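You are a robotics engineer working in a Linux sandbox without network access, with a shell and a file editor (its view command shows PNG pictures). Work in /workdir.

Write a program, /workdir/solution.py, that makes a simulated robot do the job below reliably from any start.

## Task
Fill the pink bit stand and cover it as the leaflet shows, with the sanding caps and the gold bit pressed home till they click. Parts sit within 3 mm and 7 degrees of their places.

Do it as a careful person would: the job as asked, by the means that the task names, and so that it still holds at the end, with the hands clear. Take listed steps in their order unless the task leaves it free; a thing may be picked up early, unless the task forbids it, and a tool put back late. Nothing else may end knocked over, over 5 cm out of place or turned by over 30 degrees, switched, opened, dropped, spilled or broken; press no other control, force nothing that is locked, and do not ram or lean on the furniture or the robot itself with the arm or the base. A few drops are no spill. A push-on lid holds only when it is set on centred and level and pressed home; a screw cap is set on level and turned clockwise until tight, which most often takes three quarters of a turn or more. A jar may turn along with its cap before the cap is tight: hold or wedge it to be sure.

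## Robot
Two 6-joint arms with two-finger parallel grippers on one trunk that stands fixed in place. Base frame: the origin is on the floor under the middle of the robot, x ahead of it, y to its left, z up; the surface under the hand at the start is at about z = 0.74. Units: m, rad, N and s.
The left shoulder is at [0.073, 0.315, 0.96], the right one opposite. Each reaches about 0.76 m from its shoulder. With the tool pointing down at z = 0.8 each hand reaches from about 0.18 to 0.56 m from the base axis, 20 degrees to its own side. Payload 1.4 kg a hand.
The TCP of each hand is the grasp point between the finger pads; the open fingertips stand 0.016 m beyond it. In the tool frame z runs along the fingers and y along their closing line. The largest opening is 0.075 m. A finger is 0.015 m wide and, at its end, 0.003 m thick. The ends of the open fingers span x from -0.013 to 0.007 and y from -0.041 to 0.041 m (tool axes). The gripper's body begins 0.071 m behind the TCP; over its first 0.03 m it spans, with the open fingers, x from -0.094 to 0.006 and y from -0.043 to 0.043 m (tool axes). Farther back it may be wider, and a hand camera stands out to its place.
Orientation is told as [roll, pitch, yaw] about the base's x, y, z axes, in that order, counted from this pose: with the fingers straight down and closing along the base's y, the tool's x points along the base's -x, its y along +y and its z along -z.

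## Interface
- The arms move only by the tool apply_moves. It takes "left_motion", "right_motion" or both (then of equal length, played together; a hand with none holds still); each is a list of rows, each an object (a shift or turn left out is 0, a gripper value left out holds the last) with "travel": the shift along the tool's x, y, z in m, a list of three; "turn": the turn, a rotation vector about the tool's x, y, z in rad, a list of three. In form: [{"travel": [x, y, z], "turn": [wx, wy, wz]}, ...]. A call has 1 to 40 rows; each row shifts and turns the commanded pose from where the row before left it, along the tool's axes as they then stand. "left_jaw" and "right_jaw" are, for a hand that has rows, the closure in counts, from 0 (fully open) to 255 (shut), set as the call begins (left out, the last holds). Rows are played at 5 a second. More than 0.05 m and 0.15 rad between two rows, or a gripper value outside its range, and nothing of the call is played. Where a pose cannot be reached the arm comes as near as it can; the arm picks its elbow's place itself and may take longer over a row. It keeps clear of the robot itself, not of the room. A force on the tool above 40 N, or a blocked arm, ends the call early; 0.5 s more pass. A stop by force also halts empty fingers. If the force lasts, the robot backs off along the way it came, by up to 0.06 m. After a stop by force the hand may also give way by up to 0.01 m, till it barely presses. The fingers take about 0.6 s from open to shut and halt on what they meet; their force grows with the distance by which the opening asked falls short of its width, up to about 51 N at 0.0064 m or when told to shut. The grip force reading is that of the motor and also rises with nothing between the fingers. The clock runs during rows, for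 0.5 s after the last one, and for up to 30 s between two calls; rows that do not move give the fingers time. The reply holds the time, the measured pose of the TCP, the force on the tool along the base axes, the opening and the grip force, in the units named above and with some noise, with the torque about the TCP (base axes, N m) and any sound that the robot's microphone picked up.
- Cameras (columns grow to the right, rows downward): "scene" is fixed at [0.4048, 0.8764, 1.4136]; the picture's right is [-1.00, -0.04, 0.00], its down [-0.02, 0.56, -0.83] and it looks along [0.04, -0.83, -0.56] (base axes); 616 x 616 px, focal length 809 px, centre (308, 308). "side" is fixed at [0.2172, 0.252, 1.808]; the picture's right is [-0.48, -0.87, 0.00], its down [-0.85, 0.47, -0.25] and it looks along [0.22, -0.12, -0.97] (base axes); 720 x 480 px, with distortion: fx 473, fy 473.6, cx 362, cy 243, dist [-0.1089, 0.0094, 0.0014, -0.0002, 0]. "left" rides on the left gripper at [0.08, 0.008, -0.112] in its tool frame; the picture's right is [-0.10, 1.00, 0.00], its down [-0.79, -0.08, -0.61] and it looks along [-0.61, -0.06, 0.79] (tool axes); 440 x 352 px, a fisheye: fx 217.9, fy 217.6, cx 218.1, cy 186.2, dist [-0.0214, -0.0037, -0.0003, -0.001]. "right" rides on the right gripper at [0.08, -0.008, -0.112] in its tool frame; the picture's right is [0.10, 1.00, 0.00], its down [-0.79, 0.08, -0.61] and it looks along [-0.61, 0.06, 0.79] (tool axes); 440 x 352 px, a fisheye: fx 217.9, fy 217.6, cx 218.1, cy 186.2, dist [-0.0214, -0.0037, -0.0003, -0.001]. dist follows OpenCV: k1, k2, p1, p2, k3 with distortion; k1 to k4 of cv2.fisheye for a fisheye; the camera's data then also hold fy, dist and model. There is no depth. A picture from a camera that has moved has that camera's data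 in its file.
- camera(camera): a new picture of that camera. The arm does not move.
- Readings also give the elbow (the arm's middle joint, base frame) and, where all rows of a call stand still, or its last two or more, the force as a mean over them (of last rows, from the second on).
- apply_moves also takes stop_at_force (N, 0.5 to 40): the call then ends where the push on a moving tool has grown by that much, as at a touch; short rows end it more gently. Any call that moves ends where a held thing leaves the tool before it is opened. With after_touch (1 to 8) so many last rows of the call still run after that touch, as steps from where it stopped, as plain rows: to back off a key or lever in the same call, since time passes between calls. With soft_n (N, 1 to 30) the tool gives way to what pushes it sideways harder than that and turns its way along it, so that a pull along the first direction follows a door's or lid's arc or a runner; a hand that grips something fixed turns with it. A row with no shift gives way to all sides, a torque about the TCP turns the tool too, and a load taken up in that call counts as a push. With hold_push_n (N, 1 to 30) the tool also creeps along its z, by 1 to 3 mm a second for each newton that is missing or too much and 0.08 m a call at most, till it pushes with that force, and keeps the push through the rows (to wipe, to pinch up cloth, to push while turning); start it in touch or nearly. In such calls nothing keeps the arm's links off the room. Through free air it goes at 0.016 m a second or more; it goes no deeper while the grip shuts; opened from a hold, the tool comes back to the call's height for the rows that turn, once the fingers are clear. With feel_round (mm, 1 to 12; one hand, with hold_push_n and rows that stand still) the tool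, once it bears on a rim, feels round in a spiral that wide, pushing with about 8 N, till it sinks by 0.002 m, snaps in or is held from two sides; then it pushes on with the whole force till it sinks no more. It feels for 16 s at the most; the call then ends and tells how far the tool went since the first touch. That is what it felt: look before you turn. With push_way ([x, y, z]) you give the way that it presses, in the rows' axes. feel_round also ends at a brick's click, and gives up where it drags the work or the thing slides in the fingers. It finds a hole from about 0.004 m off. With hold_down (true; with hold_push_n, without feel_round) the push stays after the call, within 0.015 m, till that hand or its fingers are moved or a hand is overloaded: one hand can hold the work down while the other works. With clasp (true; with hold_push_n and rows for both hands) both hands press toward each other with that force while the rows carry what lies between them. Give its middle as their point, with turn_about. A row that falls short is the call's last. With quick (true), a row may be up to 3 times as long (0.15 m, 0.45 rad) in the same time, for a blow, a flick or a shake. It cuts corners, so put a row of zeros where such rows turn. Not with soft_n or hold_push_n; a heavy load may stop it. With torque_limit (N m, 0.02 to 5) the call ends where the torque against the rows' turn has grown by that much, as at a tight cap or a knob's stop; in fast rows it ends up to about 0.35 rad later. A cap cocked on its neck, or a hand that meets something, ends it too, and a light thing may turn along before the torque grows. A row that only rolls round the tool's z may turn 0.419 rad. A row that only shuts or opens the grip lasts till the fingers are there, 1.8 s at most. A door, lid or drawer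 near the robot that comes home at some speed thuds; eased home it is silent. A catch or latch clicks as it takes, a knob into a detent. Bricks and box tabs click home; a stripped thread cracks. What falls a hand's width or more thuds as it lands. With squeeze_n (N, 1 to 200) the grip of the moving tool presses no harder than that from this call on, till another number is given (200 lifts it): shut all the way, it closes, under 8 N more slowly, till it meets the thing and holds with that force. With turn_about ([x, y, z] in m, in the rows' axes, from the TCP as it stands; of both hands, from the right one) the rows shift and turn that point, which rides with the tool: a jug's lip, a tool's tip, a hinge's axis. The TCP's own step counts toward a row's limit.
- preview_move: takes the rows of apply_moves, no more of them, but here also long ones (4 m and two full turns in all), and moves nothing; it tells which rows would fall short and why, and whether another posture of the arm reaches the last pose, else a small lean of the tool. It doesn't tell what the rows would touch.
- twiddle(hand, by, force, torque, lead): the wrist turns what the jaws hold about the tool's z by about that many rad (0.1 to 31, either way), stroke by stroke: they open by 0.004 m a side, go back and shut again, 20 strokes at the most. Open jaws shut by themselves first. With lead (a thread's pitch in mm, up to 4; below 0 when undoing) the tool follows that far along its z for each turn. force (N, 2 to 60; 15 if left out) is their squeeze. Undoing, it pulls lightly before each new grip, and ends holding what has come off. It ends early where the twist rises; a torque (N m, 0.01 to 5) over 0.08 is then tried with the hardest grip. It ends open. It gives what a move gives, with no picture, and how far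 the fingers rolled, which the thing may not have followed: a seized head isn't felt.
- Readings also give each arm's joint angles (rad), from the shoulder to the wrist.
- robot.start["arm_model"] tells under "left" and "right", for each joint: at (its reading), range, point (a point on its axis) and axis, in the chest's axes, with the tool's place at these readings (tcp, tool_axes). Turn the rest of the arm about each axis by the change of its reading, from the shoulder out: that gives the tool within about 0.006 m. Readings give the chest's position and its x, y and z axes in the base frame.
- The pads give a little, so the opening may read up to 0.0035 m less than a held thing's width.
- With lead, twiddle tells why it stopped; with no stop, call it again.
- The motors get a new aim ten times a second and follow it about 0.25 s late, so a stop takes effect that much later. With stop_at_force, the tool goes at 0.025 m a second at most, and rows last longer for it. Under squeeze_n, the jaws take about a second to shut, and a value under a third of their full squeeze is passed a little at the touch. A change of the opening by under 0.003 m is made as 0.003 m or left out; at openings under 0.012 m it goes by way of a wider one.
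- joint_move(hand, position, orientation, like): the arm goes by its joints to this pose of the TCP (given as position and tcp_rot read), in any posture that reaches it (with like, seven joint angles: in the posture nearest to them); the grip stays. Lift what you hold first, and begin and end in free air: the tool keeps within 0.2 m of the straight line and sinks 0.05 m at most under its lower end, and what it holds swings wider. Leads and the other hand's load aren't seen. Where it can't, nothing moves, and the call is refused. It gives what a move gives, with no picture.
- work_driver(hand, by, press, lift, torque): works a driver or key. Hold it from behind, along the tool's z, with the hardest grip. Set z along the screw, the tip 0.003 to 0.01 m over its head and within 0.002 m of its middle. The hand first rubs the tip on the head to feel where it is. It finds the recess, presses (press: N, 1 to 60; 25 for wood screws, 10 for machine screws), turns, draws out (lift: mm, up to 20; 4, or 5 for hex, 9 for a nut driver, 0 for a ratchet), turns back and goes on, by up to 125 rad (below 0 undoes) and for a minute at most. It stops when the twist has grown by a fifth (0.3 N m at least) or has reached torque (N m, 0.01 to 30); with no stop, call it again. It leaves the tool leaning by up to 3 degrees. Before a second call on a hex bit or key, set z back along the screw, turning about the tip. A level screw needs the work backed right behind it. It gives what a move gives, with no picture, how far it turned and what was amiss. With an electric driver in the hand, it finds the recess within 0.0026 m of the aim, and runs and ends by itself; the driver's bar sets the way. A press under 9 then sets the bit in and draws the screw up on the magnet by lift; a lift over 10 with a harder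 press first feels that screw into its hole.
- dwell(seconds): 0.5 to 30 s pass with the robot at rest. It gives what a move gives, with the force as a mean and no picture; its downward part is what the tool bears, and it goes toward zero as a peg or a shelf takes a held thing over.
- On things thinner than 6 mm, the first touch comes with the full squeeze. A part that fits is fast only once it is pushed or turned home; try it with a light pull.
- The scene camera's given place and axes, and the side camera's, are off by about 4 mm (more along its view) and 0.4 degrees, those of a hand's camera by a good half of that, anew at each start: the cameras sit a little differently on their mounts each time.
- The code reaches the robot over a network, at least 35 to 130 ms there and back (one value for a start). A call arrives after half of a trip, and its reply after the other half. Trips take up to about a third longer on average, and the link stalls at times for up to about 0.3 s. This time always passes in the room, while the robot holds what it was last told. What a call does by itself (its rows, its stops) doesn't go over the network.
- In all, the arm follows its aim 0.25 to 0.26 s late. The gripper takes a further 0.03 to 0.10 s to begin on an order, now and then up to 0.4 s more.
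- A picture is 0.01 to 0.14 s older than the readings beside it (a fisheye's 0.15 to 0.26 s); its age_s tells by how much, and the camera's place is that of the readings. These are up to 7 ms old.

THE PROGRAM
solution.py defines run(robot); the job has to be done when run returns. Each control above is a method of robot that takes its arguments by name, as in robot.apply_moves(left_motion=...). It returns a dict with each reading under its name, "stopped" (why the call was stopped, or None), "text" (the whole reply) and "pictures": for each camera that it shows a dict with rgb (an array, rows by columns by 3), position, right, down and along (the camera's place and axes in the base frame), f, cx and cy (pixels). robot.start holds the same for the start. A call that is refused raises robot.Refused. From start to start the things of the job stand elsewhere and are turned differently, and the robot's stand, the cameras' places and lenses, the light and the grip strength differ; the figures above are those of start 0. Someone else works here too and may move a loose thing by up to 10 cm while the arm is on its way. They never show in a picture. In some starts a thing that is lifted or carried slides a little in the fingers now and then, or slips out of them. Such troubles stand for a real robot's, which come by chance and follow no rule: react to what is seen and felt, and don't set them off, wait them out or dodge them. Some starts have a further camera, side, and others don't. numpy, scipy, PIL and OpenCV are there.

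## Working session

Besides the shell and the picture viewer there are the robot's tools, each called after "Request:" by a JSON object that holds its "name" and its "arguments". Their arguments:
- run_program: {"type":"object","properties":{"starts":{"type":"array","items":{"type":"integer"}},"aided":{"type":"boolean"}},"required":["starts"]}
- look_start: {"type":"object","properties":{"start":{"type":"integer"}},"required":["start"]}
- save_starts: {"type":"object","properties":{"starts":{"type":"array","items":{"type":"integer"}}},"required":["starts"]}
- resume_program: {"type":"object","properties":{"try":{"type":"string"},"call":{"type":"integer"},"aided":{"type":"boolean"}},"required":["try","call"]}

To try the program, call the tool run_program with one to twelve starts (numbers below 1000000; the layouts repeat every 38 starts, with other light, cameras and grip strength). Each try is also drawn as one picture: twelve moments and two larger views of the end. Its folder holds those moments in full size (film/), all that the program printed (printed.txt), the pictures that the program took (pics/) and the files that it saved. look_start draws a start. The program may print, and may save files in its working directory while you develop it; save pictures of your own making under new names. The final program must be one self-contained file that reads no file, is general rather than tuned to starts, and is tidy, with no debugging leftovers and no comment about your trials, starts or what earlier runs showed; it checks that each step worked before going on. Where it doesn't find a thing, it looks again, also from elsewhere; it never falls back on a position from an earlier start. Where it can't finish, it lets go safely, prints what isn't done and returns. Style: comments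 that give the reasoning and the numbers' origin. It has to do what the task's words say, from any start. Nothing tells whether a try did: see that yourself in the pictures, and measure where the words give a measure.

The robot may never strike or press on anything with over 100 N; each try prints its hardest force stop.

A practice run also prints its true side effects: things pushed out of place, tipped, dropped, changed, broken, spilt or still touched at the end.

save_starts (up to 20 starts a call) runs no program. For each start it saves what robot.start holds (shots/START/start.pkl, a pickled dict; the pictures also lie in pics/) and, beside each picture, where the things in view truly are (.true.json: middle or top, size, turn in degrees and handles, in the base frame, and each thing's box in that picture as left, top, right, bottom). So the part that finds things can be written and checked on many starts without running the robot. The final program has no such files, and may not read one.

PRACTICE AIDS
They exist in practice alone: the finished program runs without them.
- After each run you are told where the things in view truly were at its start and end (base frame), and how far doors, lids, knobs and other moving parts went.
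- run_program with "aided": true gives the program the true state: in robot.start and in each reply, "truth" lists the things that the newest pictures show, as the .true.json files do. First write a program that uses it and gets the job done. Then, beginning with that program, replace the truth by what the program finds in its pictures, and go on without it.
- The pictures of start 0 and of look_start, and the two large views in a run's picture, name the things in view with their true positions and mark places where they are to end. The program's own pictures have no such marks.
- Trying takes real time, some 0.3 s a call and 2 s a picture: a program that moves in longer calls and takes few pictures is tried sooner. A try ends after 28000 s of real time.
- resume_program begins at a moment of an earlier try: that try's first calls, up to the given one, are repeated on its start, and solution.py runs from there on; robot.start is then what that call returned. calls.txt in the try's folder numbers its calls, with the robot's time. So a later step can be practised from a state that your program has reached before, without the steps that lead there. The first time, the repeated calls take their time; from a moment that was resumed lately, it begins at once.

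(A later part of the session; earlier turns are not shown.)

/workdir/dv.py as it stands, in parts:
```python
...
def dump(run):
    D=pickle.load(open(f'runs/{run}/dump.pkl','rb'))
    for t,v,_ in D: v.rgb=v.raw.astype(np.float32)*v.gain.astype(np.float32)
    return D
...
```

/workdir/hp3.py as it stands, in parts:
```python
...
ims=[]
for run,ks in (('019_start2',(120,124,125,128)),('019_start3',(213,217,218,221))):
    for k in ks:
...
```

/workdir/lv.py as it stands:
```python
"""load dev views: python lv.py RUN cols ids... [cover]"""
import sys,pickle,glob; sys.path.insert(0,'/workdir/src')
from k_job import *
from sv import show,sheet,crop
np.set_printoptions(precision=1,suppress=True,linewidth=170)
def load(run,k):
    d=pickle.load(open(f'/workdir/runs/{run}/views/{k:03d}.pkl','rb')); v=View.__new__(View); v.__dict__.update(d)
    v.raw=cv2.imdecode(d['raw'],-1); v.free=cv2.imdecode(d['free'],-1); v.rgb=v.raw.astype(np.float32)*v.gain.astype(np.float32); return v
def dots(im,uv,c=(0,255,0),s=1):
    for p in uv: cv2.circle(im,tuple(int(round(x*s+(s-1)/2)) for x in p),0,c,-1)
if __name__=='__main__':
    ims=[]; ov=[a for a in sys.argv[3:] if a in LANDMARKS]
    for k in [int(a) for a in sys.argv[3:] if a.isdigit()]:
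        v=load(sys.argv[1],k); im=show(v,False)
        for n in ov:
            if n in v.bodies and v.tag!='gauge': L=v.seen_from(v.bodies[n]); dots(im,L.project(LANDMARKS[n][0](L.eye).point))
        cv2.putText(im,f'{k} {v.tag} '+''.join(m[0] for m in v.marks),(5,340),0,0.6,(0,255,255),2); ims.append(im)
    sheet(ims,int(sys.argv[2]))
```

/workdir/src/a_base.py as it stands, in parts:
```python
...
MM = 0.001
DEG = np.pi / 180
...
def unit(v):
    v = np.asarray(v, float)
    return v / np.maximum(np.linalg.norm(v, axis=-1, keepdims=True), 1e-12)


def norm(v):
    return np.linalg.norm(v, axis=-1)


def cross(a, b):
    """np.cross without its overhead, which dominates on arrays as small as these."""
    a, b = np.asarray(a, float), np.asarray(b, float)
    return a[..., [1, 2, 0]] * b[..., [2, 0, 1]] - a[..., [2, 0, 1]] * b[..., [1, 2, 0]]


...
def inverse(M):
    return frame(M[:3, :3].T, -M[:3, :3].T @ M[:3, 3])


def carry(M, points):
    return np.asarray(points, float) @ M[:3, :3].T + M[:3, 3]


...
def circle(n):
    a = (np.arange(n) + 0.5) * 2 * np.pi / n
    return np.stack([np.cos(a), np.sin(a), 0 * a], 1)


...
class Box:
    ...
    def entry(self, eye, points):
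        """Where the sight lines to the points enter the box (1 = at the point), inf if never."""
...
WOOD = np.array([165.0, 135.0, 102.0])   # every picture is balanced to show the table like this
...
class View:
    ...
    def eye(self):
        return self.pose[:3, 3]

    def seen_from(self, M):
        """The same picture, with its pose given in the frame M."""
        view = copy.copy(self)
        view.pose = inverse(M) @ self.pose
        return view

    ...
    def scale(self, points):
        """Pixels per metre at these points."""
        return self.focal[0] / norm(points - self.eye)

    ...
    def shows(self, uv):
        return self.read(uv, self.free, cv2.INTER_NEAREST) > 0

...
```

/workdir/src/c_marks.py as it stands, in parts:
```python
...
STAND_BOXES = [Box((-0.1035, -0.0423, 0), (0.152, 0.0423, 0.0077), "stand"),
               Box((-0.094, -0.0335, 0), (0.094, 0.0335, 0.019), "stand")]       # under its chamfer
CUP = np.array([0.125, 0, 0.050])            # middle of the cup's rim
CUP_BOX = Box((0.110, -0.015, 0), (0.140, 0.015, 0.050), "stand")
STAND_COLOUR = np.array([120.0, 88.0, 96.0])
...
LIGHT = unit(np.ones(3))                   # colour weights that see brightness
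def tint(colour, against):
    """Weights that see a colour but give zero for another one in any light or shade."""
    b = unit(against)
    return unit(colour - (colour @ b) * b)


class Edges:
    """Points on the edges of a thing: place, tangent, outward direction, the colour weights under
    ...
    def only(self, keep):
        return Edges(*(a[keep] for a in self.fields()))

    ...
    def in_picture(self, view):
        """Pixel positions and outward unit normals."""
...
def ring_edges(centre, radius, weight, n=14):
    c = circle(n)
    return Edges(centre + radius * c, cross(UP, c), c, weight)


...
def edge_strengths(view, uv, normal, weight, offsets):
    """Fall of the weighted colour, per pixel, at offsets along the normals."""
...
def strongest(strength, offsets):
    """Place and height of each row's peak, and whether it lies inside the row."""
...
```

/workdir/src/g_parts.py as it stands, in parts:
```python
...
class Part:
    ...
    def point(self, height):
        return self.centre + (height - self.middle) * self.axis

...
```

Request:
{"name": "run_program", "arguments": {"starts": [1,8], "aided": true}}

```text
start 1: the program ran to its end; ended at 4209 s after 2265 calls; force stops 0; side effects: none; picture: runs/028_start1/film.png
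truly, at the start (base frame, m): bit stand middle [0.509, -0.175, 0.765], turned -2.0 degrees; orange polisher middle [0.573, -0.046, 0.746], turned -61.0 degrees; blue polisher middle [0.572, 0.138, 0.769], turned -90.0 degrees; green polisher middle [0.457, 0.187, 0.746], turned -56.0 degrees; yellow polisher middle [0.534, 0.165, 0.746], turned 88.0 degrees; pink polisher middle [0.572, 0.042, 0.769], turned -90.0 degrees; white polisher middle [0.608, 0.077, 0.747], turned 50.0 degrees; small mandrel middle [0.572, 0.074, 0.765], turned -90.0 degrees; medium mandrel middle [0.459, 0.063, 0.752], turned 109.0 degrees; large mandrel middle [0.467, 0.091, 0.754], turned 145.0 degrees; purple brush bit middle [0.502, 0.011, 0.746], turned 104.0 degrees; red felt bit middle [0.631, 0.133, 0.746], turned 34.0 degrees; drill handpiece middle [0.635, -0.307, 0.799], turned -85.0 degrees; clear dust cover middle [0.545, -0.413, 0.783], turned -106.0 degrees; small sanding cap middle [0.475, 0.01, 0.745], turned -59.0 degrees; medium sanding cap middle [0.472, 0.13, 0.755], turned -90.0 degrees
truly, at the end (base frame, m): bit stand middle [0.509, -0.175, 0.765], turned -2.0 degrees; orange polisher middle [0.411, -0.156, 0.767], turned 6.0 degrees; blue polisher middle [0.44, -0.157, 0.769], turned -149.0 degrees; green polisher middle [0.47, -0.158, 0.767], turned -55.0 degrees; yellow polisher middle [0.5, -0.159, 0.767], turned 33.0 degrees; pink polisher middle [0.53, -0.16, 0.77], turned -78.0 degrees; white polisher middle [0.56, -0.16, 0.767], turned 143.0 degrees; small mandrel middle [0.424, -0.188, 0.765], turned -128.0 degrees; medium mandrel middle [0.454, -0.189, 0.768], turned -7.0 degrees; large mandrel middle [0.484, -0.19, 0.77], turned 140.0 degrees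; purple brush bit middle [0.501, 0.013, 0.746], turned 107.0 degrees; red felt bit middle [0.544, -0.192, 0.766], turned -49.0 degrees; drill handpiece middle [0.612, -0.178, 0.803], turned -75.0 degrees; clear dust cover middle [0.544, -0.413, 0.783], turned -106.0 degrees; small sanding cap middle [0.424, -0.188, 0.782], turned -138.0 degrees; medium sanding cap middle [0.454, -0.189, 0.784], turned -43.0 degrees
d: out of reach
Setback: the left arm stopped: out of reach
Setback: the left arm stopped: out of reach
Setback: the left arm stopped: out of reach
Setback: the right arm stopped: out of reach
Setback: the left arm stopped: out of reach
Setback: the left arm stopped: out of reach
Setback: the left arm stopped: out of reach
Setback: the left arm stopped: out of reach
Setback: the left arm stopped: out of reach
Setback: the left arm stopped: out of reach
Setback: no way to take the purple
Setback: the left arm stopped: out of reach
Setback: the left arm stopped: out of reach
Setback: the left arm stopped: out of reach
Setback: the left arm stopped: out of reach
Setback: the left arm stopped: out of reach
Setback: the left arm stopped: out of reach
Setback: no way to take the purple
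Setback: the left arm stopped: out of reach
Setback: the left arm stopped: out of reach
Setback: the left arm stopped: out of reach
Setback: the left arm stopped: out of reach
Setback: the left arm stopped: out of reach
Setback: the left arm stopped: out of reach
Setback: the left arm stopped: stopped in row 13 (left hand): the held thing left the tool; the commanded pose is now the measured one
Setback: the left arm stopped: out of reach
Setback: the left arm stopped: out of reach
Setback: the left arm stopped: out of reach
Setback: the left arm stopped: out of reach
Setback: the left arm stopped: out of reach
Setback: the left arm stopped: out of reach
Setback: the right arm stopped: out of reach
Setback: the left arm stopped: out of reach
Setback: the fingers did not close on the purple
Setback: the fingers did not close on the cover's knob
Setback: the fingers did not close on the cover's knob
Setback: the fingers did not close on the cover's knob
Setback: the fingers did not close on the cover's knob
Setback: the fingers did not close on the cover's knob
Setback: the fingers did not close on the cover's knob
Setback: the fingers did not close on the cover's knob
Setback: the fingers did not close on the cover's knob
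Setback: the fingers did not close on the cover's knob
Setback: the gold is not in its place
Setback: the gold is no longer where it was
Setback: the fingers did not close on the gold
Setback: how the gold is held is not to be seen
Setback: the right arm stopped: out of reach
Setback: how the gold is held is not to be seen
Setback: the gold did not go in
Setback: the right arm stopped: out of reach
Not done: purple, cover, gold
t 4209 cpu 351 calls 2265 views 654

start 8: the program ran to its end; ended at 2835 s after 1568 calls; force stops 0; side effects: none; picture: runs/028_start8/film.png
truly, at the start (base frame, m): bit stand middle [0.456, -0.027, 0.765], turned -89.0 degrees; orange polisher middle [0.49, 0.174, 0.767], turned -90.0 degrees; blue polisher middle [0.522, 0.238, 0.769], turned -90.0 degrees; green polisher middle [0.458, 0.142, 0.767], turned -90.0 degrees; yellow polisher middle [0.561, 0.203, 0.752], turned -74.0 degrees; pink polisher middle [0.462, 0.265, 0.746], turned 77.0 degrees; white polisher middle [0.458, 0.238, 0.767], turned -90.0 degrees; small mandrel middle [0.522, 0.174, 0.765], turned -90.0 degrees; medium mandrel middle [0.415, 0.254, 0.747], turned 161.0 degrees; large mandrel middle [0.565, 0.264, 0.748], turned 4.0 degrees; purple brush bit middle [0.439, 0.201, 0.768], turned 138.0 degrees; red felt bit middle [0.458, 0.174, 0.766], turned -90.0 degrees; drill handpiece middle [0.575, -0.235, 0.799], turned -90.0 degrees; clear dust cover middle [0.442, -0.321, 0.783], turned 74.0 degrees; small sanding cap middle [0.546, 0.117, 0.745], turned 119.0 degrees; medium sanding cap middle [0.376, 0.153, 0.746], turned -120.0 degrees
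truly, at the end (base frame, m): bit stand middle [0.457, -0.027, 0.765], turned -89.0 degrees; orange polisher middle [0.471, 0.072, 0.767], turned -111.0 degrees; blue polisher middle [0.471, 0.043, 0.769], turned -117.0 degrees; green polisher middle [0.472, 0.013, 0.767], turned -48.0 degrees; yellow polisher middle [0.472, -0.018, 0.767], turned 66.0 degrees; pink polisher middle [0.473, -0.048, 0.769], turned -84.0 degrees; white polisher middle [0.474, -0.077, 0.767], turned -165.0 degrees; small mandrel middle [0.439, 0.057, 0.766], turned -66.0 degrees; large mandrel middle [0.441, -0.004, 0.77], turned 36.0 degrees; purple brush bit middle [0.441, -0.033, 0.767], turned 37.0 degrees; red felt bit middle [0.442, -0.063, 0.766], turned -136.0 degrees; drill handpiece middle [0.358, -0.177, 0.749], turned 25.0 degrees; clear dust cover middle [0.467, -0.002, 0.793], turned 91.0 degrees; small sanding cap middle [0.44, 0.058, 0.782], turned 169.0 degrees; medium sanding cap middle [0.439, 0.026, 0.784], turned -10.0 degrees; large sanding cap middle [0.441, -0.004, 0.786], turned -139.0 degrees
Setback: the small cap did not go in
Setback: the left arm stopped: out of reach
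Setback: the left arm stopped: out of reach
Setback: the left arm stopped: out of reach
Setback: the left arm stopped: out of reach
Setback: the left arm stopped: out of reach
Setback: the left arm stopped: out of reach
Setback: the left arm stopped: out of reach
Setback: the left arm stopped: out of reach
Setback: the left arm stopped: out of reach
Setback: the gold is not in its place
Setback: the gold is not to be found
Setback: no way to take the gold
Setback: no way to take the gold
Setback: no way to take the gold
Setback: no way to take the gold
Setback: no way to take the gold
Setback: no way to take the gold
Setback: no way to take the gold
Not done: gold
t 2835 cpu 208 calls 1568 views 407
```

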